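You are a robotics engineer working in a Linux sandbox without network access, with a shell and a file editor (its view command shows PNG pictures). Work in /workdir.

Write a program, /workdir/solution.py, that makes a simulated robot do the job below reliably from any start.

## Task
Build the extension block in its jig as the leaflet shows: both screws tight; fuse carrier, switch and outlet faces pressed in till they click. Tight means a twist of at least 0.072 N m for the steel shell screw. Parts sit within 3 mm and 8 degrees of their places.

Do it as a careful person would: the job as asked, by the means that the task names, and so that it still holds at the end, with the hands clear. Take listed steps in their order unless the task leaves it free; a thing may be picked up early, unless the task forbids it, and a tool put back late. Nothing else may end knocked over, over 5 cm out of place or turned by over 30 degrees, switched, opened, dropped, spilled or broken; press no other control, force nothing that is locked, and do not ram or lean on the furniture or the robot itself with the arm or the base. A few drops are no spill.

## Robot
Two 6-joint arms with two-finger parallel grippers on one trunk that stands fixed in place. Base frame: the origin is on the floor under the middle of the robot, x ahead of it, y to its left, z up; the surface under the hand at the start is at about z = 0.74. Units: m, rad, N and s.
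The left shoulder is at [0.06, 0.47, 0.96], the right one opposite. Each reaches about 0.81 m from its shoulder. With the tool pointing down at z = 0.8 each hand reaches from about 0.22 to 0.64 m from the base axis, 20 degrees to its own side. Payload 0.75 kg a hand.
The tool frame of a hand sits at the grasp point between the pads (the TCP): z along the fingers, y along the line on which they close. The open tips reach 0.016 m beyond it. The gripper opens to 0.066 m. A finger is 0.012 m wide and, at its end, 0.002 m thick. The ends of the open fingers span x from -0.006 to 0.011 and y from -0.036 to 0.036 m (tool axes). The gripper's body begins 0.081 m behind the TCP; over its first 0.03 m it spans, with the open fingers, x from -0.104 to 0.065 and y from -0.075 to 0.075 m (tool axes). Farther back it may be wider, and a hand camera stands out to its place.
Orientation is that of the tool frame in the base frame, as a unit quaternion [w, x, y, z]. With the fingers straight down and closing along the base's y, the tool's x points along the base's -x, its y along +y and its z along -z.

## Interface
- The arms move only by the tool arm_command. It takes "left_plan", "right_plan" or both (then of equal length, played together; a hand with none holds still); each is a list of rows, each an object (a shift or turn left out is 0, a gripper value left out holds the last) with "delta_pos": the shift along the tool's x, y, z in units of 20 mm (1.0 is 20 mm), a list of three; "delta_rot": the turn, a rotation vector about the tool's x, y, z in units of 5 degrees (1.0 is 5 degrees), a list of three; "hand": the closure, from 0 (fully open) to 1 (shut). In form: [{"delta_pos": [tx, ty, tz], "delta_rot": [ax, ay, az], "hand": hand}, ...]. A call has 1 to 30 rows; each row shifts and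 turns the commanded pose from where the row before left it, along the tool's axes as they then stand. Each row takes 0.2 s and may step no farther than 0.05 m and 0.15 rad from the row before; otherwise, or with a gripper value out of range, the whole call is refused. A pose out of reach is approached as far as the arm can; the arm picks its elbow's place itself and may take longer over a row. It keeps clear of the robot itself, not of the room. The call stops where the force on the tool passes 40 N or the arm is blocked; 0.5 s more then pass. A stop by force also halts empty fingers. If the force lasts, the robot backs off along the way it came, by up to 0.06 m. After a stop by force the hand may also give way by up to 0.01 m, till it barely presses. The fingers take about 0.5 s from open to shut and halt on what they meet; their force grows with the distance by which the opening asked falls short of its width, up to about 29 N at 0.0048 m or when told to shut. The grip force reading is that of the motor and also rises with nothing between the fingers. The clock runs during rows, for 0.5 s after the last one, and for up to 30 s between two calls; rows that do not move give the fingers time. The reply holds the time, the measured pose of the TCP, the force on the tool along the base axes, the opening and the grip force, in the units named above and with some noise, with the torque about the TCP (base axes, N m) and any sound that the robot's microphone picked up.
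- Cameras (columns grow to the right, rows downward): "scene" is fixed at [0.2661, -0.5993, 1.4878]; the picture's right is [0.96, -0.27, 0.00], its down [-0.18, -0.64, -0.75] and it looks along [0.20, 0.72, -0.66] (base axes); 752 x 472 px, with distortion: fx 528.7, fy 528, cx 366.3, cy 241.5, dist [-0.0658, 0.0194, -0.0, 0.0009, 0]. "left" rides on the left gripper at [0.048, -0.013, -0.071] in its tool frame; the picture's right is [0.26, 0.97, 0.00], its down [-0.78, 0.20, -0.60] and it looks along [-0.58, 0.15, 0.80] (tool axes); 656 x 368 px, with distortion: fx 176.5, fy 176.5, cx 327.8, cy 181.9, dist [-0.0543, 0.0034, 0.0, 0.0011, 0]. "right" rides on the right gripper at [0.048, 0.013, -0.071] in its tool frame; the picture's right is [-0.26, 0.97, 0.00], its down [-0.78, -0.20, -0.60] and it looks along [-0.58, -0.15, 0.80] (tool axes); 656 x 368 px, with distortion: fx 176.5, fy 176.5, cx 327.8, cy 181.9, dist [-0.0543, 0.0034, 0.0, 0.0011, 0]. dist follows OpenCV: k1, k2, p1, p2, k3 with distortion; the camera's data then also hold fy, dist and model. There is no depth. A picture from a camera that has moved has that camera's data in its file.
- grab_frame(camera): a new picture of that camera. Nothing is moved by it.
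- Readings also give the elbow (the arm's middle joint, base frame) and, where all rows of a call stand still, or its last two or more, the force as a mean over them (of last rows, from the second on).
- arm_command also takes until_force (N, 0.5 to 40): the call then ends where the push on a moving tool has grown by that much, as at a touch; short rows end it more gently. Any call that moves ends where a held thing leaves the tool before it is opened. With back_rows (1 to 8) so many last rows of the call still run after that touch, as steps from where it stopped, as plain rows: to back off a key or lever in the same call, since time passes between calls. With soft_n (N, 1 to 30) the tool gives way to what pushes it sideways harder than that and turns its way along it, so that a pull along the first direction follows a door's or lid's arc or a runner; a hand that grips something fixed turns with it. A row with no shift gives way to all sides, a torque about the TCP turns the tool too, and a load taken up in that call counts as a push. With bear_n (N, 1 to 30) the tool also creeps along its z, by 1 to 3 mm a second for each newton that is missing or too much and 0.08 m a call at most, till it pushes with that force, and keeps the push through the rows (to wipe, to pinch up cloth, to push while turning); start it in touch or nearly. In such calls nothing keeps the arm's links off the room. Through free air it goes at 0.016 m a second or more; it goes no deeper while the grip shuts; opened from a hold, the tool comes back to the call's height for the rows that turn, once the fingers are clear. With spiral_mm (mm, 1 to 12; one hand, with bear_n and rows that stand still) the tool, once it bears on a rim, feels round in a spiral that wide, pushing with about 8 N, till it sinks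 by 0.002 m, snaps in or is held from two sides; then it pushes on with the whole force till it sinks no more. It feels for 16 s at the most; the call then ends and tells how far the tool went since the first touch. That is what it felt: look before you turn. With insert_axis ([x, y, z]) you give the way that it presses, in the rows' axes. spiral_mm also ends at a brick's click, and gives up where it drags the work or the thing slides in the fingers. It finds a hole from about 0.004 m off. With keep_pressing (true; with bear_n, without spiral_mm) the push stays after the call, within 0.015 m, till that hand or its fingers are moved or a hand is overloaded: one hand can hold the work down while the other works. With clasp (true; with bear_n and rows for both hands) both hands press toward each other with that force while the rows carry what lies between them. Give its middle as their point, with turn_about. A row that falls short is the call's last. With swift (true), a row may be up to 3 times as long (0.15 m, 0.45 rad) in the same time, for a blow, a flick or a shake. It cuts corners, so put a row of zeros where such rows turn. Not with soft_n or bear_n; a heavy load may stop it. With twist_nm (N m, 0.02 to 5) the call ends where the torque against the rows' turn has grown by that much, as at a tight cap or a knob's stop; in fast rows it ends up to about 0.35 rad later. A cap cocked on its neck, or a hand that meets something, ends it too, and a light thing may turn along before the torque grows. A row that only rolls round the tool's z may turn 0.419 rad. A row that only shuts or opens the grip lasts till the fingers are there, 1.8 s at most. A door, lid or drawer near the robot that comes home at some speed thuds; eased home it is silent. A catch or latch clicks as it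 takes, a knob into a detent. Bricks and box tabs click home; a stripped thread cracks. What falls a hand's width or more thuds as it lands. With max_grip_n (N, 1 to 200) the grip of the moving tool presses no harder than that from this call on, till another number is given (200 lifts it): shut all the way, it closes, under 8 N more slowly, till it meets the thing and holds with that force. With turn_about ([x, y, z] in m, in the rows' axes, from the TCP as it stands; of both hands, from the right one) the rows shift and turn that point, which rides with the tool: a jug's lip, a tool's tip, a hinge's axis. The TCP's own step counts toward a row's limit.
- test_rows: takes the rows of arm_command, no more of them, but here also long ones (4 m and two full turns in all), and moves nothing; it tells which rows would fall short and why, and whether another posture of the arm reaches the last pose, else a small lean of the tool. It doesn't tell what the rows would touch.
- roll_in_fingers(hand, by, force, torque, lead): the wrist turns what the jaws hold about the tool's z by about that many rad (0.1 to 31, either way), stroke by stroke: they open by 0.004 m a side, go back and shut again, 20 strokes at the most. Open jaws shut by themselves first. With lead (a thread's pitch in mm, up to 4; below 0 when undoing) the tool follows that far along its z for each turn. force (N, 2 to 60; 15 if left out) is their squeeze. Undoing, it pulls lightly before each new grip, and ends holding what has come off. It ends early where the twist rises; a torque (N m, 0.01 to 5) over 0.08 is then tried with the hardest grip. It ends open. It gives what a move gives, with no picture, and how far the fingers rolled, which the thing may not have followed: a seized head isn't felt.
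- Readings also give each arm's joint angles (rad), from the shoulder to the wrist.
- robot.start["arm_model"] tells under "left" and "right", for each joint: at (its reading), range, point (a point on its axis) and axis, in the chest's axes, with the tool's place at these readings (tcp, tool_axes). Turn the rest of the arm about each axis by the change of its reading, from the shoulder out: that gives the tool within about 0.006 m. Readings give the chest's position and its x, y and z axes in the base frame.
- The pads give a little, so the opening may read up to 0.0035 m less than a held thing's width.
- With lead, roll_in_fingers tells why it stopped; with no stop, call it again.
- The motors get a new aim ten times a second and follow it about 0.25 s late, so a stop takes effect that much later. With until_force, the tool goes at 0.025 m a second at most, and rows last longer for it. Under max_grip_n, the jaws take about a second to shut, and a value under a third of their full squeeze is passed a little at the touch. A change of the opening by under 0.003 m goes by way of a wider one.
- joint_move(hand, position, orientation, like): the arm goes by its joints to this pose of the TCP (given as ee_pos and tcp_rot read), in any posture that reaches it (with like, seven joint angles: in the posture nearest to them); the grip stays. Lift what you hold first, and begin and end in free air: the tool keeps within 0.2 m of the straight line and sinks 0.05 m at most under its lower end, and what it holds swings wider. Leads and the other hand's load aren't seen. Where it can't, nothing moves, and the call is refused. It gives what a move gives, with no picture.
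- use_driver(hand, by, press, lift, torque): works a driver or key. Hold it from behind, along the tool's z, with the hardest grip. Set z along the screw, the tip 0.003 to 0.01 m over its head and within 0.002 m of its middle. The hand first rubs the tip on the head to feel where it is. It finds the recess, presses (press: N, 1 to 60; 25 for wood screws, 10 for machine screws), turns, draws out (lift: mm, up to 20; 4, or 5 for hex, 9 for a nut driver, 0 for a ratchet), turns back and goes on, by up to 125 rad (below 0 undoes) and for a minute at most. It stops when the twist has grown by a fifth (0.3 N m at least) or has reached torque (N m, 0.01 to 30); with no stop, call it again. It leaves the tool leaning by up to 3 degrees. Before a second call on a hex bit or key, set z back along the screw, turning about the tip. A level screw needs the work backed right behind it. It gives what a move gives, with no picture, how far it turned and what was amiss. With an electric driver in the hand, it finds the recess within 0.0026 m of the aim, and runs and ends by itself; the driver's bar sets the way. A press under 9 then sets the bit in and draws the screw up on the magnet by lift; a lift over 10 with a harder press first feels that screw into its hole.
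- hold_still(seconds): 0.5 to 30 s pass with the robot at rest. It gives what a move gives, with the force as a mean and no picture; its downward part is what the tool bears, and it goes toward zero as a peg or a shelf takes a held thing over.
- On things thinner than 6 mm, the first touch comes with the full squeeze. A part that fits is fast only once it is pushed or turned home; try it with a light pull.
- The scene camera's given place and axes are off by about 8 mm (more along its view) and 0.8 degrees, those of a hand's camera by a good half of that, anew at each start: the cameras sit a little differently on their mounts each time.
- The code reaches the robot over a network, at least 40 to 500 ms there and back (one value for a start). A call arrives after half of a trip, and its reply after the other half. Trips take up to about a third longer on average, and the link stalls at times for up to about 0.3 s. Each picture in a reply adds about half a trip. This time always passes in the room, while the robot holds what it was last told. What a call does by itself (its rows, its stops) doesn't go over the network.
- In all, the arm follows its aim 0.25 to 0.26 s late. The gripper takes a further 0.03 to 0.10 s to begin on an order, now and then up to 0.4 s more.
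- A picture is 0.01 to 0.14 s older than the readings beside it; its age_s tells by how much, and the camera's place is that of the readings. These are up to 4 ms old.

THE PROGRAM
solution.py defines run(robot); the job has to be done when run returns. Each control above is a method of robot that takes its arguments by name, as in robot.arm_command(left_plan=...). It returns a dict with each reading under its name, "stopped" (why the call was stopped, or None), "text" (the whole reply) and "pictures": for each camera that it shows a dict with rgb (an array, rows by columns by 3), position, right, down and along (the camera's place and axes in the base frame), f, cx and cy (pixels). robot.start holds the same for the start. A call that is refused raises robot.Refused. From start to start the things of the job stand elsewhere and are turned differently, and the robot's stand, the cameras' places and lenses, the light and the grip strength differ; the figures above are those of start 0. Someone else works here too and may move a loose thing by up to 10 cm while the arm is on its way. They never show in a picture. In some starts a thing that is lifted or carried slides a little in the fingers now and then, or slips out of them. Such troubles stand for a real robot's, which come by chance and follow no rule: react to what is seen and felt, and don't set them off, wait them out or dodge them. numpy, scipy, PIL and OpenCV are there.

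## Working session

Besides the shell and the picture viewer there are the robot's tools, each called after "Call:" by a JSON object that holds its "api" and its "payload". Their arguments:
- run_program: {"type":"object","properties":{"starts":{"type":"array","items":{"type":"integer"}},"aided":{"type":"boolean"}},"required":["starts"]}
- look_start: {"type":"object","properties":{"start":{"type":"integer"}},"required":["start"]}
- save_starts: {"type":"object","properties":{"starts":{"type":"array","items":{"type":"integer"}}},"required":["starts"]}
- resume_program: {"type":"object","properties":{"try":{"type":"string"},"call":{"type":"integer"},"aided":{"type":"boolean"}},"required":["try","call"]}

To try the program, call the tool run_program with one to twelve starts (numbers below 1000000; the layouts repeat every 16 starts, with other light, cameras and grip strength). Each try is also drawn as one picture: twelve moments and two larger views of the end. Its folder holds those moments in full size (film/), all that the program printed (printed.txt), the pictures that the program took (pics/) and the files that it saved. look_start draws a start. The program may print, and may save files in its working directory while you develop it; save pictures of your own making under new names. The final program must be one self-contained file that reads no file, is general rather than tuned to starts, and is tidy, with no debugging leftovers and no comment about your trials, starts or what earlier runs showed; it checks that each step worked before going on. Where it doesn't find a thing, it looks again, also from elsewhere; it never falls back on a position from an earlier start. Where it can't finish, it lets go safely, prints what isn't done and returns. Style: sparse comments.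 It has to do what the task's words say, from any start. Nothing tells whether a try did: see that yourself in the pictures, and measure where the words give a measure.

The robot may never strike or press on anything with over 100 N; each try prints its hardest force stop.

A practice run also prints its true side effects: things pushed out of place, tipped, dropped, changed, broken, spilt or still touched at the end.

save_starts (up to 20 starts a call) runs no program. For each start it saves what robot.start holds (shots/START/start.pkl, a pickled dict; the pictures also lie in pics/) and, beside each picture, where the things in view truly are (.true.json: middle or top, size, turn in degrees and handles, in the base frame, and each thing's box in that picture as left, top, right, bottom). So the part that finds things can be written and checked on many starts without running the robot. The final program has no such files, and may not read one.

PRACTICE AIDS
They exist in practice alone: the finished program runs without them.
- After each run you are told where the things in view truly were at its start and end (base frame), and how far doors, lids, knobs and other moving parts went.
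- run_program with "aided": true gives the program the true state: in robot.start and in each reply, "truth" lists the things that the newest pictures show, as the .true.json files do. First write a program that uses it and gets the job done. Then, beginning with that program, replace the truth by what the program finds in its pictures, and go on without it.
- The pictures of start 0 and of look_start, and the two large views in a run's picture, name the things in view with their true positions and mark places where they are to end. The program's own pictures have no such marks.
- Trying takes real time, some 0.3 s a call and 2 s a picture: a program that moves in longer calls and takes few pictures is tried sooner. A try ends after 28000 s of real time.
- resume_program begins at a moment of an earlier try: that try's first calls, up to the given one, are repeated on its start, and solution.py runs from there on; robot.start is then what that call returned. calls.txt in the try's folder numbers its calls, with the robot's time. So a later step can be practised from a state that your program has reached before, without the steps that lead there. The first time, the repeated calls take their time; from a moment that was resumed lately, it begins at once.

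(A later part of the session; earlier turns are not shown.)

Call:
{"api": "run_program", "payload": {"starts": [14,0,2,9]}}

```text
start 14: the program ran to its end; ended at 177 s after 94 calls; force stops 2, the hardest at 40 N; side effects: none; picture: runs/006_start14/film.png
truly, at the start (base frame, m): grey cord sleeve middle [0.34, -0.108, 0.75], turned -97.0 degrees; upper block shell middle [0.443, 0.045, 0.759], turned -90.0 degrees; brass contact strip middle [0.59, 0.25, 0.761], turned -90.0 degrees; brass contact strip middle [0.55, 0.25, 0.761], turned -90.0 degrees; blue fuse carrier middle [0.42, -0.107, 0.767], turned -49.0 degrees; black mains switch middle [0.349, -0.051, 0.756], turned 60.0 degrees; steel shell screw middle [0.496, -0.01, 0.762], turned 12.0 degrees; steel shell screw middle [0.523, -0.197, 0.762], turned -38.0 degrees; pink outlet face middle [0.454, 0.198, 0.758], turned 102.0 degrees; pink outlet face middle [0.621, 0.061, 0.758], turned 55.0 degrees; pink outlet face middle [0.334, 0.027, 0.746], turned 96.0 degrees; cross screwdriver middle [0.444, -0.192, 0.858], turned 92.0 degrees; extension block work board middle [0.505, 0.045, 0.775], turned -90.0 degrees; lower block shell middle [0.55, 0.045, 0.765], turned -90.0 degrees; cross screwdriver middle [0.574, -0.289, 0.858], turned 92.0 degrees; white socket module middle [0.45, -0.32, 0.765], turned -90.0 degrees
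truly, at the end (base frame, m): grey cord sleeve middle [0.34, -0.108, 0.75], turned -97.0 degrees; upper block shell middle [0.443, 0.045, 0.759], turned -90.0 degrees; brass contact strip middle [0.59, 0.25, 0.761], turned -90.0 degrees; brass contact strip middle [0.55, 0.25, 0.761], turned -90.0 degrees; blue fuse carrier middle [0.42, -0.107, 0.767], turned -49.0 degrees; black mains switch middle [0.349, -0.051, 0.756], turned 60.0 degrees; pink outlet face middle [0.454, 0.198, 0.758], turned 102.0 degrees; pink outlet face middle [0.621, 0.061, 0.758], turned 55.0 degrees; pink outlet face middle [0.334, 0.027, 0.746], turned 96.0 degrees; black panda ear middle [0.424, 0.485, 0.763], turned -90.0 degrees; black panda ear middle [0.424, 0.545, 0.763], turned -90.0 degrees; panda eye middle [0.478, 0.515, 0.761], turned -90.0 degrees; night light back shell middle [0.54, 0.595, 0.783], turned -90.0 degrees; night light work board middle [0.5, 0.595, 0.759], turned -90.0 degrees; grey dimmer module middle [0.45, -0.43, 0.77], turned -90.0 degrees; cream switch module middle [0.45, -0.375, 0.768], turned -90.0 degrees
STOPPED stopped in row 2 (left hand): the force on the tool passed its limit at 40 N (the readings are from after the stop); the commanded pose is now the measured one
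STOPPED stopped in row 2 (left hand): the force on the tool passed its limit at 40 N (the readings are from after the stop); the commanded pose is now the measured one

start 0: the program ran to its end; ended at 175 s after 132 calls; force stops 0; side effects: none; picture: runs/006_start0/film.png
truly, at the start (base frame, m): grey cord sleeve middle [0.478, 0.155, 0.762], turned -61.0 degrees; upper block shell middle [0.389, 0.036, 0.759], turned 98.0 degrees; brass contact strip middle [0.59, 0.25, 0.761], turned -90.0 degrees; brass contact strip middle [0.55, 0.25, 0.761], turned -90.0 degrees; blue fuse carrier middle [0.492, 0.057, 0.767], turned 131.0 degrees; black mains switch middle [0.586, -0.243, 0.75], turned -3.0 degrees; steel shell screw middle [0.356, -0.136, 0.75], turned 16.0 degrees; steel shell screw middle [0.485, -0.123, 0.762], turned -52.0 degrees; pink outlet face middle [0.429, 0.324, 0.752], turned 103.0 degrees; pink outlet face middle [0.369, 0.198, 0.753], turned 68.0 degrees; pink outlet face middle [0.657, 0.337, 0.746], turned -93.0 degrees; cross screwdriver middle [0.444, -0.192, 0.858], turned 92.0 degrees; extension block work board middle [0.505, 0.045, 0.775], turned -90.0 degrees; lower block shell middle [0.55, 0.045, 0.765], turned -90.0 degrees; cross screwdriver middle [0.574, -0.289, 0.858], turned 92.0 degrees; white socket module middle [0.45, -0.32, 0.765], turned -90.0 degrees
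truly, at the end (base frame, m): grey cord sleeve middle [0.518, 0.168, 0.762], turned -63.0 degrees; upper block shell middle [0.418, 0.056, 0.759], turned 93.0 degrees; brass contact strip middle [0.641, 0.255, 0.761], turned -95.0 degrees; brass contact strip middle [0.606, 0.256, 0.764], turned -95.0 degrees; blue fuse carrier middle [0.519, 0.053, 0.758], turned 47.0 degrees; black mains switch middle [0.586, -0.243, 0.75], turned -3.0 degrees; steel shell screw middle [0.356, -0.136, 0.75], turned 16.0 degrees; steel shell screw middle [0.501, -0.109, 0.762], turned -57.0 degrees; pink outlet face middle [0.464, 0.348, 0.75], turned 100.0 degrees; pink outlet face middle [0.382, 0.21, 0.746], turned 81.0 degrees; pink outlet face middle [0.657, 0.337, 0.746], turned -94.0 degrees; cross screwdriver middle [0.453, -0.173, 0.858], turned 60.0 degrees; extension block work board middle [0.537, 0.057, 0.775], turned -95.0 degrees; lower block shell middle [0.581, 0.052, 0.765], turned -95.0 degrees; white socket module middle [0.45, -0.32, 0.765], turned -90.0 degrees; cross screwdriver middle [0.574, -0.289, 0.858], turned 92.0 degrees

start 2: the program ran to its end; ended at 108 s after 86 calls; force stops 0; side effects: none; picture: runs/006_start2/film.png
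truly, at the start (base frame, m): grey cord sleeve middle [0.332, -0.036, 0.75], turned -26.0 degrees; upper block shell middle [0.444, -0.049, 0.759], turned -88.0 degrees; brass contact strip middle [0.59, 0.25, 0.761], turned -90.0 degrees; brass contact strip middle [0.55, 0.25, 0.761], turned -90.0 degrees; blue fuse carrier middle [0.557, -0.104, 0.767], turned -70.0 degrees; black mains switch middle [0.615, 0.111, 0.768], turned 96.0 degrees; steel shell screw middle [0.377, 0.135, 0.75], turned -58.0 degrees; pink outlet face middle [0.309, 0.019, 0.746], turned -100.0 degrees; pink outlet face middle [0.622, 0.041, 0.758], turned 154.0 degrees; pink outlet face middle [0.457, 0.156, 0.758], turned -87.0 degrees; cross screwdriver middle [0.444, -0.192, 0.858], turned 92.0 degrees; extension block work board middle [0.505, 0.045, 0.775], turned -90.0 degrees; panda eye middle [0.478, 0.405, 0.761], turned -90.0 degrees; lower block shell middle [0.55, 0.045, 0.765], turned -90.0 degrees; cross screwdriver middle [0.574, -0.289, 0.858], turned 92.0 degrees; white socket module middle [0.45, -0.32, 0.765], turned -90.0 degrees
truly, at the end (base frame, m): grey cord sleeve middle [0.332, -0.036, 0.75], turned -26.0 degrees; upper block shell middle [0.444, -0.049, 0.759], turned -88.0 degrees; brass contact strip middle [0.59, 0.25, 0.761], turned -90.0 degrees; brass contact strip middle [0.55, 0.25, 0.761], turned -90.0 degrees; black mains switch middle [0.615, 0.111, 0.768], turned 96.0 degrees; steel shell screw middle [0.377, 0.135, 0.75], turned -58.0 degrees; pink outlet face middle [0.309, 0.019, 0.746], turned -100.0 degrees; pink outlet face middle [0.457, 0.156, 0.758], turned -87.0 degrees; extension block work board middle [0.505, 0.045, 0.775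], turned -90.0 degrees; cross screwdriver middle [0.444, -0.192, 0.858], turned 92.0 degrees; lower block shell middle [0.55, 0.045, 0.765], turned -90.0 degrees; white socket module middle [0.45, -0.32, 0.765], turned -90.0 degrees; cross screwdriver middle [0.574, -0.289, 0.858], turned 92.0 degrees; panda eye middle [0.478, 0.405, 0.761], turned -90.0 degrees; white panda face middle [0.555, 0.45, 0.76], turned -90.0 degrees; night light work board middle [0.5, 0.595, 0.759], turned -90.0 degrees

start 9: the program ran to its end; ended at 109 s after 74 calls; force stops 0; side effects: none; picture: runs/006_start9/film.png
truly, at the start (base frame, m): grey cord sleeve middle [0.615, -0.184, 0.762], turned -44.0 degrees; upper block shell middle [0.443, 0.045, 0.759], turned -90.0 degrees; brass contact strip middle [0.59, 0.25, 0.761], turned -90.0 degrees; brass contact strip middle [0.55, 0.25, 0.761], turned -90.0 degrees; blue fuse carrier middle [0.408, -0.087, 0.767], turned 81.0 degrees; black mains switch middle [0.361, 0.033, 0.756], turned -1.0 degrees; steel shell screw middle [0.59, -0.135, 0.762], turned 170.0 degrees; steel shell screw middle [0.575, -0.228, 0.743], turned 103.0 degrees; pink outlet face middle [0.468, 0.292, 0.758], turned 35.0 degrees; pink outlet face middle [0.328, 0.161, 0.746], turned -34.0 degrees; pink outlet face middle [0.31, 0.052, 0.746], turned 170.0 degrees; cross screwdriver middle [0.444, -0.192, 0.858], turned 92.0 degrees; cross screwdriver middle [0.574, -0.289, 0.858], turned 92.0 degrees; extension block work board middle [0.505, 0.045, 0.775], turned -90.0 degrees; white socket module middle [0.45, -0.32, 0.765], turned -90.0 degrees; lower block shell middle [0.55, 0.045, 0.765], turned -90.0 degrees
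truly, at the end (base frame, m): grey cord sleeve middle [0.615, -0.184, 0.762], turned -44.0 degrees; upper block shell middle [0.443, 0.045, 0.759], turned -90.0 degrees; brass contact strip middle [0.59, 0.25, 0.761], turned -90.0 degrees; brass contact strip middle [0.55, 0.25, 0.761], turned -90.0 degrees; blue fuse carrier middle [0.408, -0.087, 0.767], turned 81.0 degrees; black mains switch middle [0.361, 0.033, 0.756], turned -1.0 degrees; steel shell screw middle [0.59, -0.135, 0.762], turned 170.0 degrees; steel shell screw middle [0.575, -0.228, 0.743], turned 103.0 degrees; pink outlet face middle [0.468, 0.292, 0.758], turned 35.0 degrees; pink outlet face middle [0.328, 0.161, 0.746], turned -34.0 degrees; pink outlet face middle [0.31, 0.052, 0.746], turned 170.0 degrees; extension block work board middle [0.505, 0.045, 0.775], turned -90.0 degrees; lower block shell middle [0.55, 0.045, 0.765], turned -90.0 degrees; cross screwdriver middle [0.444, -0.192, 0.858], turned 92.0 degrees; cross screwdriver middle [0.574, -0.289, 0.858], turned 92.0 degrees; extension block leaflet middle [0.787, 0.075, 0.873], turned -87.0 degrees
```

```bash
cd /workdir; ls -la . dev runs v | head -120
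```

```text
.:
total 40
drwxr-xr-x  8 agent agent 4096 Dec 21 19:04 .
drwxr-xr-x 22 root  root  4096 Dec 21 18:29 ..
drwxr-xr-x  3 agent agent 4096 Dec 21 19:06 dev
drwxr-xr-x  2 agent agent 4096 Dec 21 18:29 pics
drwxr-xr-x 13 agent agent 4096 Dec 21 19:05 runs
drwxr-xr-x 18 agent agent 4096 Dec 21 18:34 shots
-rw-r--r--  1 agent agent 3943 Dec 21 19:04 solution.py
drwxr-xr-x  3 agent agent 4096 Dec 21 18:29 start0
drwxr-xr-x  2 agent agent 4096 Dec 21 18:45 v

dev:
total 76488
drwxr-xr-x 3 agent agent     4096 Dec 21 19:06 .
drwxr-xr-x 8 agent agent     4096 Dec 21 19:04 ..
-rw-r--r-- 1 agent agent      278 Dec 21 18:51 C25.pkl
-rw-r--r-- 1 agent agent 14300126 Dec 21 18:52 V1.pkl
-rw-r--r-- 1 agent agent 21314589 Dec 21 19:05 V_005_start13.pkl
-rw-r--r-- 1 agent agent 21314680 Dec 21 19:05 V_005_start14.pkl
-rw-r--r-- 1 agent agent 21314625 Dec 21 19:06 V_005_start2.pkl
drwxr-xr-x 2 agent agent     4096 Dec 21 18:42 __pycache__
-rw-r--r-- 1 agent agent     1026 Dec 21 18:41 cam.py
-rw-r--r-- 1 agent agent      562 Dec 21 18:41 dry.py
-rw-r--r-- 1 agent agent    10419 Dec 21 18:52 fitlib.py
-rw-r--r-- 1 agent agent     4778 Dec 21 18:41 kin.py
-rw-r--r-- 1 agent agent     1272 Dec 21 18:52 models.py
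-rw-r--r-- 1 agent agent     1011 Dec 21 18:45 mont.py
-rw-r--r-- 1 agent agent      760 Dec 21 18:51 t1.py
-rw-r--r-- 1 agent agent     1292 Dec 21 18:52 t2.py
-rw-r--r-- 1 agent agent      190 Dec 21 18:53 t3.py
-rw-r--r-- 1 agent agent      371 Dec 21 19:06 t4.out
-rw-r--r-- 1 agent agent     1478 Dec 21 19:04 t4.py

runs:
total 52
drwxr-xr-x 13 agent agent 4096 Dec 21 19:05 .
drwxr-xr-x  8 agent agent 4096 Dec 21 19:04 ..
drwxr-xr-x  3 agent agent 4096 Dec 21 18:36 002_start1
drwxr-xr-x  4 agent agent 4096 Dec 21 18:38 003_start0
drwxr-xr-x  4 agent agent 4096 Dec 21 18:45 004_start14
drwxr-xr-x  4 agent agent 4096 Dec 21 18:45 004_start9
drwxr-xr-x  4 agent agent 4096 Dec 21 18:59 005_start13
drwxr-xr-x  4 agent agent 4096 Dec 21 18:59 005_start14
drwxr-xr-x  4 agent agent 4096 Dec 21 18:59 005_start2
drwxr-xr-x  4 agent agent 4096 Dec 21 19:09 006_start0
drwxr-xr-x  4 agent agent 4096 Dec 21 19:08 006_start14
drwxr-xr-x  4 agent agent 4096 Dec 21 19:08 006_start2
drwxr-xr-x  4 agent agent 4096 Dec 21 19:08 006_start9

v:
total 12416
drwxr-xr-x 2 agent agent    4096 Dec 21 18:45 .
drwxr-xr-x 8 agent agent    4096 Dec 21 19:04 ..
-rw-r--r-- 1 agent agent 3363149 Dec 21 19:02 a.png
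-rw-r--r-- 1 agent agent 1921085 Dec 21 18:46 b.png
-rw-r--r-- 1 agent agent 1831734 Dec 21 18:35 s0.png
-rw-r--r-- 1 agent agent 1885962 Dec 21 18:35 s1.png
-rw-r--r-- 1 agent agent 1844435 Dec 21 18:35 s2.png
-rw-r--r-- 1 agent agent 1840644 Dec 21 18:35 s3.png
```

```bash
cd /workdir/dev; cat kin.py; cat cam.py
```

```text
import numpy as np, pickle, os, time
from scipy.spatial.transform import Rotation as Rot
np.set_printoptions(precision=4,suppress=True,linewidth=200)
SH={'left':np.array([0.06,0.47,0.96]),'right':np.array([0.06,-0.47,0.96])}
SG={'left':-1,'right':1}
LO=np.array([-3.05,-1.815,0.035,-3.05,-1.83,-3.05]); HI=np.array([3.05,1.2217,3.1,3.05,2.199,3.05])
LT=0.19975
def Rz(a): c,s=np.cos(a),np.sin(a); return np.array([[c,-s,0],[s,c,0],[0,0,1.]])
def Ry(a): c,s=np.cos(a),np.sin(a); return np.array([[c,0,s],[0,1.,0],[-s,0,c]])
def Rx(a): c,s=np.cos(a),np.sin(a); return np.array([[1.,0,0],[0,c,-s],[0,s,c]])
def rv(v): return Rot.from_rotvec(np.array(v,float)).as_matrix()
def lg(R): return Rot.from_matrix(R).as_rotvec()
def T_(R=None,p=None):
    T=np.eye(4)
    if R is not None: T[:3,:3]=R
    if p is not None: T[:3,3]=p
    return T
def inv(T): return T_(T[:3,:3].T,-T[:3,:3].T@T[:3,3])
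def R_of(q): return Rot.from_quat([q[1],q[2],q[3],q[0]]).as_matrix()
def fk(h,q,full=False):
    # q: heading, shoulder, elbow, roll, pitch, roll (right-handed signs for both arms)
    R1=Rz(q[0]); R2=R1@Ry(q[1]); e=SH[h]+R2@[0.06,0,0.3]; R3=R2@Ry(q[2]); w=e+0.3*R3[:,2]
    R4=R3@Rz(q[3]); R5=R4@Ry(q[4]); R6=R5@Rz(q[5]); p=w+LT*R6[:,2]
    if full:
        ax=[R1[:,2],R1[:,1],R1[:,1],R3[:,2],R4[:,1],R5[:,2]]; pt=[SH[h],SH[h],e,w,w,w]
        return T_(R6,p),np.array([np.r_[np.cross(a,p-o),a] for a,o in zip(ax,pt)]).T,e,w
    return T_(R6,p)
def wrap(a): return (a+np.pi)%(2*np.pi)-np.pi
def ik(h,T,flip=False):
    w=T[:3,3]-LT*T[:3,2]-SH[h]; r=np.hypot(w[0],w[1]); d=np.linalg.norm(w); L=np.hypot(.06,.3); b=np.arctan2(.06,.3)
    c=(d*d-L*L-.09)/(2*L*.3)
    if c>1: return None
    el=np.arccos(c); q1=np.arctan2(w[1],w[0]); q2=np.arctan2(r,w[2])-np.arctan2(.3*np.sin(el),L+.3*c)-b; q3=el+b
    M=(Rz(q1)@Ry(q2+q3)).T@T[:3,:3]
    q5=np.arccos(np.clip(M[2,2],-1,1)); q4=np.arctan2(M[1,2],M[0,2]); q6=np.arctan2(M[2,1],-M[2,0])
    if flip: q4,q5,q6=wrap(q4+np.pi),-q5,wrap(q6+np.pi)
    return np.array([q1,q2,q3,q4,q5,q6])
def q_of(h,r):
    a=r[h+'_joint angles']; s=SG[h]; return np.array([s*a[0],a[1],a[3],s*a[4],a[5],s*a[6]])
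def pose_of(h,r): return T_(R_of(r[h+'_tcp_rot']),r[h+'_ee_pos'])
def cam_T(p):
    R=np.array([p['right'],p['down'],p['along']]).T; u,_,v=np.linalg.svd(R); return T_(u@v,p['position'])
DOWN=np.diag([-1.,1,-1])
def tool(p,yaw=0,tilt=0,head=0):
    # yaw about vertical, then lean so that the fingers point toward heading `head`
    return T_(rv(tilt*np.array([np.sin(head),-np.cos(head),0]))@Rz(yaw)@DOWN,p)
def head_of(h,p): return np.arctan2(p[1]-SH[h][1],p[0]-SH[h][0])

class Bot:
    def __init__(s,robot):
        s.r=robot; s.last=robot.start; s.cmd={h:pose_of(h,robot.start) for h in SH}; s.log=[]; s.n=0
        s.log.append(('start',None,{k:v for k,v in robot.start.items()}))
    def rows(s,h,Ts,hand=None):
        out=[]; C=s.cmd[h]
        for T in Ts:
            D=inv(C)@T; row={'delta_pos':(D[:3,3]/.02).tolist(),'delta_rot':(lg(D[:3,:3])/np.radians(5)).tolist()}
            if hand is not None: row['hand']=hand
            out.append(row); C=T
        return out
    def play(s,h,Ts,hand=None,**kw):
        for i in range(0,len(Ts),30):
            part=Ts[i:i+30]
            r=s.r.arm_command(**{h+'_plan':s.rows(h,part,hand)},**kw); s.cmd[h]=part[-1]; s.last=r
            s.log.append(('move',dict(h=h,cmd={k:v.copy() for k,v in s.cmd.items()},Ts=part,kw=kw),r))
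            if r['stopped']:
                print('STOPPED',r['stopped']); break
        return r
    def line(s,h,T,v=0.03,w=0.12):
        C=s.cmd[h]; a=lg(C[:3,:3].T@T[:3,:3]); n=int(max(1,np.ceil(np.linalg.norm(T[:3,3]-C[:3,3])/v),np.ceil(np.linalg.norm(a)/w)))
        return [T_(C[:3,:3]@rv(a*k/n),C[:3,3]+(T[:3,3]-C[:3,3])*k/n) for k in range(1,n+1)]
    def jline(s,h,T,v=0.035,w=0.13):
        q0=ik(h,s.cmd[h]); q1=ik(h,T); n=1
        while True:
            Ts=[fk(h,q0+(q1-q0)*k/n) for k in range(0,n+1)]
            if all(np.linalg.norm(a[:3,3]-b[:3,3])<v and np.linalg.norm(lg(a[:3,:3].T@b[:3,:3]))<w for a,b in zip(Ts,Ts[1:])): return Ts[1:]
            n+=1
    def go(s,h,T,hand=None,v=0.03,**kw): return s.play(h,s.line(h,T,v),hand,**kw)
    def jgo(s,h,T,hand=None,**kw): return s.play(h,s.jline(h,T),hand,**kw)
    def grab(s,c,tag=''):
        r=s.r.grab_frame(camera=c); s.log.append(('pic',dict(c=c,tag=tag,last={k:v for k,v in s.last.items() if k!='pictures'},cmd={k:v.copy() for k,v in s.cmd.items()}),r)); return r['pictures'][c]
    def save(s): pickle.dump(s.log,open('log.pkl','wb'))
if __name__=='__main__':
    d=pickle.load(open('/workdir/shots/0/start.pkl','rb'))
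    for h in SH:
        q=q_of(h,d); print(fk(h,q)); print(pose_of(h,d)); print(q,ik(h,pose_of(h,d)))
        print(inv(pose_of(h,d))@cam_T(d['pictures'][h]))
from kin import *
import cv2
def Kd(p): return np.array([[p['f'],0,p['cx']],[0,p['fy'],p['cy']],[0,0,1.]]),np.array(p['dist'],float)
def ray(p,uv,T=None):
    T=cam_T(p) if T is None else T
    K,d=Kd(p); n=cv2.undistortPointsIter(np.array(uv,float).reshape(-1,1,2),K,d,None,None,(3,50,1e-9)).reshape(-1,2)
    v=np.c_[n,np.ones(len(n))]@T[:3,:3].T
    return T[:3,3],v/np.linalg.norm(v,axis=1,keepdims=True)
def onz(p,uv,z,T=None):
    o,v=ray(p,uv,T); return o+v*((z-o[2])/v[:,2])[:,None]
def tri(rs):
    A=0;b=0
    for o,v in rs:
        v=v.ravel(); M=np.eye(3)-np.outer(v,v); A=A+M; b=b+M@o
    return np.linalg.solve(A,b)
def proj(p,X,T=None):
    T=cam_T(p) if T is None else T
    c=(np.asarray(X,float).reshape(-1,3)-T[:3,3])@T[:3,:3]; x=c[:,0]/c[:,2]; y=c[:,1]/c[:,2]; r=x*x+y*y
    k1,k2,p1,p2,k3=p['dist']; g=1+k1*r+k2*r*r+k3*r**3
    return np.c_[p['f']*(x*g+2*p1*x*y+p2*(r+2*x*x))+p['cx'],p['fy']*(y*g+p1*(r+2*y*y)+2*p2*x*y)+p['cy']]
def shot(s): return pickle.load(open(f'/workdir/shots/{s}/start.pkl','rb'))
```

```bash
cd /workdir/dev; cat fitlib.py; cat models.py; cat t4.py; cat t4.out | tail -80
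```

```text
from cam import *
from scipy.spatial import ConvexHull
def box(x0,x1,y0,y1,z0,z1): return np.array([[x,y,z] for x in(x0,x1) for y in(y0,y1) for z in(z0,z1)],float)
def cbox(x,y,sx,sy,z0,z1): return box(x-sx/2,x+sx/2,y-sy/2,y+sy/2,z0,z1)
def slab(x,y,sx,sy,r,z0,z1,n=3):
    a=np.linspace(0,np.pi/2,n+1); P=[]
    for i in(-1,1):
        for j in(-1,1):
            P+=[[x+i*(sx/2-r+r*np.cos(t)),y+j*(sy/2-r+r*np.sin(t)),z] for t in a for z in(z0,z1)]
    return np.array(P)
def cyl(x,y,r,z0,z1,r1=None,n=16):
    a=np.arange(n)*2*np.pi/n
    return np.array([[x+q*np.cos(t),y+q*np.sin(t),z] for t in a for q,z in((r,z0),(r if r1 is None else r1,z1))])
class Model:
    """mm in, metres inside. First solid minus the cuts, plus the other solids."""
    def __init__(s,solids,cuts=(),step=1.5,marks=()):
        s.nc=len(cuts); ref=[]; base=0; pl=[]; s.ix=[]; E=[]; s.V=np.vstack(solids)/1e3
        for k,V in enumerate([solids[0],*cuts,*solids[1:]]):
            V=V/1e3; H=ConvexHull(V); eq=H.equations; s.ix.append(len(pl))
            pl+=list(eq[np.unique(np.round(eq,6)+0.,axis=0,return_index=True)[1]])
            for i,nb in enumerate(H.neighbors):
                for c,j in enumerate(nb):
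                    if j>i and eq[i,:3]@eq[j,:3]<0.9999: E.append((*V[np.delete(H.simplices[i],c)],k)); ref.append(np.delete(H.simplices[i],c)+base)
            base+=len(V)
        ref+=[np.array([base+2*i,base+2*i+1]) for i in range(len(marks))]; s.ref=np.array(ref); FR=[]
        E+=[(np.array(a)/1e3,np.array(b)/1e3,-1) for a,b in marks]
        s.pl=np.array(pl); s.E=E; P=[];T=[];I=[];W=[]
        for e,(a,b,k) in enumerate(E):
            L=np.linalg.norm(b-a); n=max(1,int(L*1e3/step))
            P+=[a+(b-a)*(i+.5)/n for i in range(n)]; T+=[(b-a)/L]*n; I+=[(e,k)]*n; W+=[L/n]*n; FR+=[(i+.5)/n for i in range(n)]
        s.P=np.array(P); s.T=np.array(T); s.I=np.array(I); s.W=np.array(W); s.FR=np.array(FR)
        s.own=np.repeat(np.arange(len(s.ix)),np.diff(s.ix+[len(pl)]))
    def cast(s,o,d):
        nd=(d@s.pl[:,:3].T).astype(np.float32); nd[nd==0]=1e-12; t=-(s.pl[:,:3]@o+s.pl[:,3]).astype(np.float32)/nd
        a=np.maximum.reduceat(np.where(nd<0,t,-9),s.ix,axis=1); b=np.minimum.reduceat(np.where(nd>0,t,9),s.ix,axis=1)
        n=s.nc+1; r=np.arange(len(d)); t0=a[:,0].copy(); k0=np.zeros(len(d),int)
        for _ in range(min(s.nc,3)):
            e=np.where((a[:,1:n]<t0[:,None]+2e-6)&(b[:,1:n]>t0[:,None]),b[:,1:n],-9); j=e.argmax(1); m=e[r,j]>0
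            t0[m]=e[r,j][m]; k0[m]=j[m]+1
        a[:,0]=t0; a[(a>b-2e-6)|(a<0)]=9; a[:,1:n]=9; k=a.argmin(1); z=a[r,k]; k=np.where(k==0,k0,k)
        f=np.where(s.own==k[:,None],np.abs(t-z[:,None]),99).argmin(1); N=s.pl[f,:3]*np.where((k>0)&(k<n),-1,1)[:,None]
        return z,N,np.where(z<9,k,-1)
    def edges(s,C,p,mask=None):
        """C: camera pose in the model frame. Returns sample index, outward side sign info."""
        o=C[:3,3]; v=s.P-o; D=np.linalg.norm(v,axis=1); c=v@C[:3,:3]
        ok=c[:,2]>0.3*D; uv=proj(p,s.P,C); h,w=p['rgb'].shape[:2]
        ok&=(uv[:,0]>3)&(uv[:,0]<w-4)&(uv[:,1]>3)&(uv[:,1]<h-4); i=np.flatnonzero(ok)
        if mask is not None: i=i[~mask[uv[i,1].round().astype(int),uv[i,0].round().astype(int)]]
        if len(i)==0: return dict(i=i)
        v=v[i]/D[i,None]; n=np.cross(v,s.T[i]); sn=np.linalg.norm(n,axis=1); n/=sn[:,None]+1e-9; D=D[i]
        e=4e-5/D[:,None]; za,Na,ka=s.cast(o,v+n*e); zb,Nb,kb=s.cast(o,v-n*e)
        jump=np.abs(za-zb)>8e-4
        ok=(np.abs(np.minimum(za,zb)-D)<6e-4)&(jump|((Na*Nb).sum(1)<0.8)|(s.I[i,1]<0))&(sn>0.15)
        sw=za<zb   # side a is the far side, n points to it
        n[sw]*=-1; Na,Nb=np.where(sw[:,None],Nb,Na),np.where(sw[:,None],Na,Nb); ka,kb=np.where(sw,kb,ka),np.where(sw,ka,kb)
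        return {k:x[ok] for k,x in dict(i=i,n=n,Na=Na,Nb=Nb,ka=ka,kb=kb,jump=jump,sn=sn,D=D).items()}
def sample(img,xy):
    xy=xy.astype(np.float32); return cv2.remap(img,xy[...,0],xy[...,1],cv2.INTER_CUBIC,borderMode=cv2.BORDER_REPLICATE)
def frame2d(M,C,p,e):
    X=M.P[e['i']]; uv=proj(p,X,C); t=proj(p,X+M.T[e['i']]*1e-4,C)-uv; L=np.linalg.norm(t,axis=1,keepdims=True); t/=L
    n=np.c_[-t[:,1],t[:,0]]; n*=np.sign(((proj(p,X+e['n']*1e-4,C)-uv)*n).sum(1))[:,None]
    return X,uv,n,t,L[:,0]*1e4*M.W[e['i']]
def feat(p): return np.sqrt(p['rgb'].astype(np.float32)/255+0.02)
def measure(F,uv,n,t,rng,pol=None):
    s=np.arange(-rng-1,rng+1.01,0.5); xy=uv[:,None]+s[None,:,None]*n[:,None]
    pr=sum(sample(F,xy+k*t[:,None]) for k in(-1,0,1))/3
    if pr.ndim==2: pr=pr[...,None]
    d=pr[:,2:]-pr[:,:-2]; g=np.sqrt((d*d).mean(2)); s=s[1:-1]
    if pol is not None: g=np.where(d.mean(2)*pol[:,None]<0,0.15*g,g)
    pk=(g[:,1:-1]>=g[:,:-2])&(g[:,1:-1]>g[:,2:]); c=g[:,1:-1]
    off=s[1:-1]+0.25*(g[:,2:]-g[:,:-2])/np.maximum(2*c-g[:,2:]-g[:,:-2],1e-6)*pk
    return off,c*pk,d.mean(2)[:,1:-1]
def move(C,x,c=np.zeros(3)):
    """model moved by x (shift, turn about c) == camera moved the other way"""
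    R=rv(x[3:]); return inv(T_(R,x[:3]+c-R@c))@C
def jac(p,C,X,n,c):
    uv=proj(p,X,C); G=np.stack([((proj(p,X+1e-5*a,C)-uv)*n).sum(1)*1e5 for a in np.eye(3)],1)
    return np.c_[G,np.cross(X-c,G)]
def fit(M,C,p,sig=(.01,)*3+(.08,)*3,rngs=(12,8,5,3,2,1.5),mask=None,polf=None,c=np.zeros(3),F=None):
    F=feat(p) if F is None else F; L=np.diag(1/np.array(sig)**2); xs=np.zeros(6)
    for rng in rngs:
        e=M.edges(C,p,mask)
        if len(e['i'])<8: return C,None
        X,uv,n,t,px=frame2d(M,C,p,e); pol=None if polf is None else polf(e)
        off,g,sg=measure(F,uv,n,t,rng,pol); J=jac(p,C,X,n,c); x=np.zeros(6); w0=np.minimum(px/3,1); a=g*g/(g*g+0.03**2)*np.sqrt(g)
        for s in np.geomspace(rng*.7,max(.4,rng*.25),6):
            r=off-(J@x)[:,None]; k=a*np.exp(-.5*(r/s)**2); w=k.sum(1); y=(k*off).sum(1)/(w+1e-9); w=w0*w/(w+0.08)/(s*s*3)
            H=J.T@(J*w[:,None]); x=np.linalg.solve(H+L,J.T@(w*y)-L@xs)
        C=move(C,x,c); xs=xs+x
    w=k.sum(1); w=w/(w+0.08)
    return C,dict(e=e,X=X,n=n,y=y-J@x,w=w*w0,score=(w*w0).sum()/w0.sum(),H=H,uv=uv,sg=sg[np.arange(len(k)),k.argmax(1)],xs=xs,px=px.sum())
def draw(p,items,sc=4,crop=None,gain=True,mask=None,pad=12):
    pts=[]
    for M,C in items:
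        e=M.edges(C,p,mask)
        if len(e['i']): pts.append((proj(p,M.P[e['i']]-M.T[e['i']]*M.W[e['i'],None]*.22,C),proj(p,M.P[e['i']]+M.T[e['i']]*M.W[e['i'],None]*.22,C)))
    h,w=p['rgb'].shape[:2]
    if crop is None:
        a=np.vstack([q[0] for q in pts]); crop=[int(max(0,a[:,0].min()-pad)),int(max(0,a[:,1].min()-pad)),int(min(w,a[:,0].max()+pad)),int(min(h,a[:,1].max()+pad))]
    im=p['rgb'][crop[1]:crop[3],crop[0]:crop[2],::-1]
    if sc>40: sc=sc/max(im.shape[:2])
    if gain: im=(255*np.clip(im/np.percentile(im,99.7),0,1)**0.8).astype(np.uint8)
    im=cv2.resize(im,None,fx=sc,fy=sc,interpolation=cv2.INTER_CUBIC)
    for k,(A,B) in enumerate(pts):
        for a,b in zip(A,B):
            f=lambda u:tuple((((u-crop[:2]+.5)*sc-.5)*16).round().astype(int).tolist())
            cv2.line(im,f(a),f(b),[(0,0,255),(0,255,0),(255,128,0),(0,255,255),(255,0,255)][k%5],1,cv2.LINE_AA,4)
    return im
def grid(ims,cols,out,labels=None):
    h=max(i.shape[0] for i in ims); w=max(i.shape[1] for i in ims); rows=(len(ims)+cols-1)//cols
    W=np.zeros((rows*h,cols*w,3),np.uint8)
    for k,i in enumerate(ims):
        W[k//cols*h:k//cols*h+i.shape[0],k%cols*w:k%cols*w+i.shape[1]]=i
        if labels is not None: cv2.putText(W,str(labels[k]),(k%cols*w+3,k//cols*h+14),0,0.5,(0,255,255),1)
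    cv2.imwrite(out,W)
def ortho(p,C,z,x0,x1,y0,y1,sc,tick=10):
    xs=np.arange(x0,x1,1/sc); ys=np.arange(y1,y0,-1/sc); X,Y=np.meshgrid(xs,ys)
    uv=proj(p,np.c_[X.ravel(),Y.ravel(),X.ravel()*0+z]/1e3,C).reshape(*X.shape,2).astype(np.float32)
    im=cv2.remap(p['rgb'][...,::-1].copy(),uv[...,0],uv[...,1],cv2.INTER_CUBIC)
    im=(255*np.clip(im/np.percentile(im,99.7),0,1)**0.8).astype(np.uint8)
    for x in range(int(np.ceil(x0/tick))*tick,int(x1),tick):
        u=int((x-x0)*sc); cv2.line(im,(u,0),(u,6),(0,255,255)); cv2.putText(im,str(x),(u-10,18),0,.35,(0,255,255))
        for y in range(int(np.ceil(y0/tick))*tick,int(y1),tick): cv2.circle(im,(u,int((y1-y)*sc)),1,(0,0,255),-1)
    for y in range(int(np.ceil(y0/tick))*tick,int(y1),tick): cv2.putText(im,str(y),(0,int((y1-y)*sc)+4),0,.35,(0,255,255))
    return im
def pics(run):
    L=pickle.load(open(f'/workdir/runs/{run}/log.pkl','rb'))
    return [dict(r['pictures'][m['c']],cam=m['c'],tag=m['tag'],last=m['last'],cmd=m['cmd'],truth=r.get('truth')) for k,m,r in L if k=='pic']
def dark_mask(ps):
    m=np.percentile([p['rgb'].max(2) for p in ps],70,axis=0)<95
    n,l,st,_=cv2.connectedComponentsWithStats(m.astype(np.uint8)); m=np.isin(l,[i for i in range(1,n) if st[i,4]>3000])
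    return cv2.dilate(m.astype(np.uint8),np.ones((7,7),np.uint8))>0

def allv(d): return np.vstack([d['solids'][0],*d.get('cuts',()),*d['solids'][1:],*[np.array(m,float) for m in d.get('marks',())]])/1e3
def adjust(build,par,free,views,iters=4,rngs=(2,1.5),polf=None,step=1.5,psig=1.0,verbose=True):
    """views: dicts with p, C, mask, sig"""
    par=dict(par); p0=dict(par); bias={}
    for it in range(iters):
        M=Model(**build(par),step=step); V0=allv(build(par)); dV=[]
        for k in free:
            d=(allv(build({**par,k:par[k]+.01}))-V0)/.01; r=M.ref[M.I[:,0]]; dV.append(d[r[:,0]]*(1-M.FR[:,None])+d[r[:,1]]*M.FR[:,None])
        dV=np.array(dV); n=len(free)+1; A=np.eye(n)/psig**2; b=np.r_[[(p0[k]-par[k])/psig**2 for k in free],0]; sc=[]; rs=[]; keep=[]
        for v in views:
            v['C'],i=fit(M,v['C'],v['p'],v.get('sig',(.003,)*3+(.02,)*3),rngs,v.get('mask'),polf); v['i']=i
            if i is None: continue
            J=jac(v['p'],v['C'],i['X'],i['n'],np.zeros(3)); Jp=np.c_[np.einsum('kni,ni->nk',dV[:,i['e']['i']],J[:,:3]),-np.sign(i['sg'])]
            w=i['w']/0.3; Hc=J.T@(J*w[:,None])+np.diag(1/np.array(v.get('sig',(.003,)*3+(.02,)*3))**2); B=J.T@(Jp*w[:,None]); y=i['y']
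            A+=Jp.T@(Jp*w[:,None])-B.T@np.linalg.solve(Hc,B); b+=Jp.T@(w*y)-B.T@np.linalg.solve(Hc,J.T@(w*y)); sc.append(i['score']); rs.append(np.sqrt((w*y*y).sum()/w.sum()))
        x=np.linalg.solve(A,b); sd=np.sqrt(np.diag(np.linalg.inv(A)))
        for k,d in zip(free,x): par[k]+=d*1.3
        if verbose and it==iters-1: print('score',np.round(sc,2),'rms %.2f'%np.mean(rs),'bias %.2f'%x[-1]); print(' '.join('%s=%.2f(%.2f)'%(k,par[k],s) for k,s in zip(free,sd)))
    return par
from fitlib import *
def ring(x,sx,sy,t,z0,z1):
    return [cbox(x+s*(sx+t)/2,0,t,sy+2*t,z0,z1) for s in(-1,1)]+[cbox(x,s*(sy+t)/2,sx,t,z0,z1) for s in(-1,1)]
LOW=dict(L=220,W=56,H=16,t=2.5,fl=2.5,r=5,pa=-100,pb=79,pw=9,ph=27,hw=4.4,fx=28,fw=13,fd=29,pz=9.5,pt=2,sx=56,sw=21,sd=27,cx=97,cw=14,cd=19,cz=8,nw=13,nz=13,
 k0=-83,k1=-52,k2=-20,k3=8,ky=9.5,kz=9.5,kl=4,kg=2.4,kt=2,tx=94,tl=8,ty=23.5,tt=2,tz=19)
def lower(P,forks=True):
    g=type('P',(),P); S=[slab(0,0,g.L,g.W,g.r,0,g.H)]
    cuts=[slab(0,0,g.L-2*g.t,g.W-2*g.t,g.r-g.t,g.fl,g.H),box(g.L/2-g.t,g.L/2,-g.nw/2,g.nw/2,g.nz,g.H)]
    for x in(g.pa,g.pb): S+=ring(x,g.hw,g.hw,(g.pw-g.hw)/2,g.fl,g.ph)
    S+=ring(g.fx,g.fw,g.fd,g.pt,g.fl,g.pz)+ring(g.sx,g.sw,g.sd,g.pt,g.fl,g.pz)+ring(g.cx,g.cw,g.cd,g.pt,g.fl,g.cz)
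    if forks:
        S+=[cbox(x,a*g.ky+b*(g.kg+g.kt)/2,g.kl,g.kt,g.fl,g.kz) for x in(g.k0,g.k1,g.k2,g.k3) for a in(-1,1) for b in(-1,1)]
    S+=[cbox(a*g.tx,b*g.ty,g.tl,g.tt,g.fl,g.tz) for a in(-1,1) for b in(-1,1)]
    return dict(solids=S,cuts=cuts)
def white_pol(e):
    # n points to side a; expected sign of brightness change along n
    ua=(e['Na'][:,2]>.9)&(e['ka']>=0); ub=e['Nb'][:,2]>.9
    return np.where(e['ka']<0,-1*ub,np.where(ub&(~ua|e['jump']),-1,np.where(ua&~ub&~e['jump'],1,0)))
from models import *
import sys
LOW.update(H=16,t=3,fl=2.6,r=6,pa=-100,pb=79,pw=10,ph=26.6,hw=4.8,fx=28,fw=12.8,fd=28.8,pz=9.6,pt=2.4,sx=56,sw=20.8,sd=26.8,cx=97,cw=14.6,cd=18.8,cz=7,nw=13,nz=12,k0=-82,k1=-51,k2=-21,k3=8,ky=9.5,kz=9,kl=4.6,kg=2.8,kt=2.3,tx=94,tl=8,ty=23.3,tt=2.4,tz=20)
M0=Model([slab(0,0,220,56,5,0,16)],step=3); M=Model(**lower(LOW),step=2)
S=T_(Rz(-np.pi/2),[.55,.045,.752])
def views(run,tags=('cal',)):
    P=pics(run); V=[]; E={}
    for k,p in enumerate(P):
        if p['tag'] not in tags: continue
        h=p['cam']; mk=dark_mask([x for x in P if x['cam']==h and x['tag']!='fing'])
        C0=inv(S)@cam_T(p); rgb=p['rgb'].astype(np.float32); best=None
        F=np.clip(rgb.min(2)/(rgb.max(2)+5),0.6,0.9)*2+np.sqrt(rgb[...,0]/255)*.6; F=cv2.GaussianBlur(F,(0,0),1.2)
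        for dx,dz in [(0,0),(.008,0),(-.008,0),(0,.012),(0,-.008)]:
            C,i=fit(M0,move(C0,np.array([dx,dx/2,dz,0,0,0])),p,(.015,)*3+(.06,)*3,(20,14,10,6,4),mk,lambda e:-1.*(e['ka']<0),F=F)
            C,i=fit(M,C,p,(.015,)*3+(.06,)*3,(5,3,2,1.5),mk,white_pol)
            if i and(best is None or i['score']>best[1]['score']): best=C,i
            if best and best[1]['score']>.42: break
        C,i=fit(M,best[0],p,(.015,)*3+(.06,)*3,(2,1.5),mk,white_pol); V.append(dict(p=p,C=C,mask=mk,k=k,score=i['score'],H=i['H']))
    print(run,np.round([v['score'] for v in V],2)); pickle.dump(V,open(f'V_{run}.pkl','wb'))
if __name__=='__main__':
    for r in sys.argv[1:]: views(r)
005_start14 [0.46 0.47 0.39 0.4  0.49 0.45 0.41 0.52 0.46 0.45 0.48 0.49 0.41 0.41 0.45 0.4  0.5  0.46 0.42 0.49 0.46 0.38]
005_start13 [0.55 0.54 0.49 0.48 0.57 0.53 0.52 0.57 0.5  0.53 0.54 0.56 0.48 0.5  0.54 0.48 0.57 0.5  0.49 0.57 0.52 0.48]
005_start2 [0.4  0.37 0.28 0.33 0.41 0.35 0.35 0.42 0.34 0.34 0.36 0.43 0.34 0.34 0.36 0.32 0.42 0.36 0.31 0.43 0.38 0.3 ]
```

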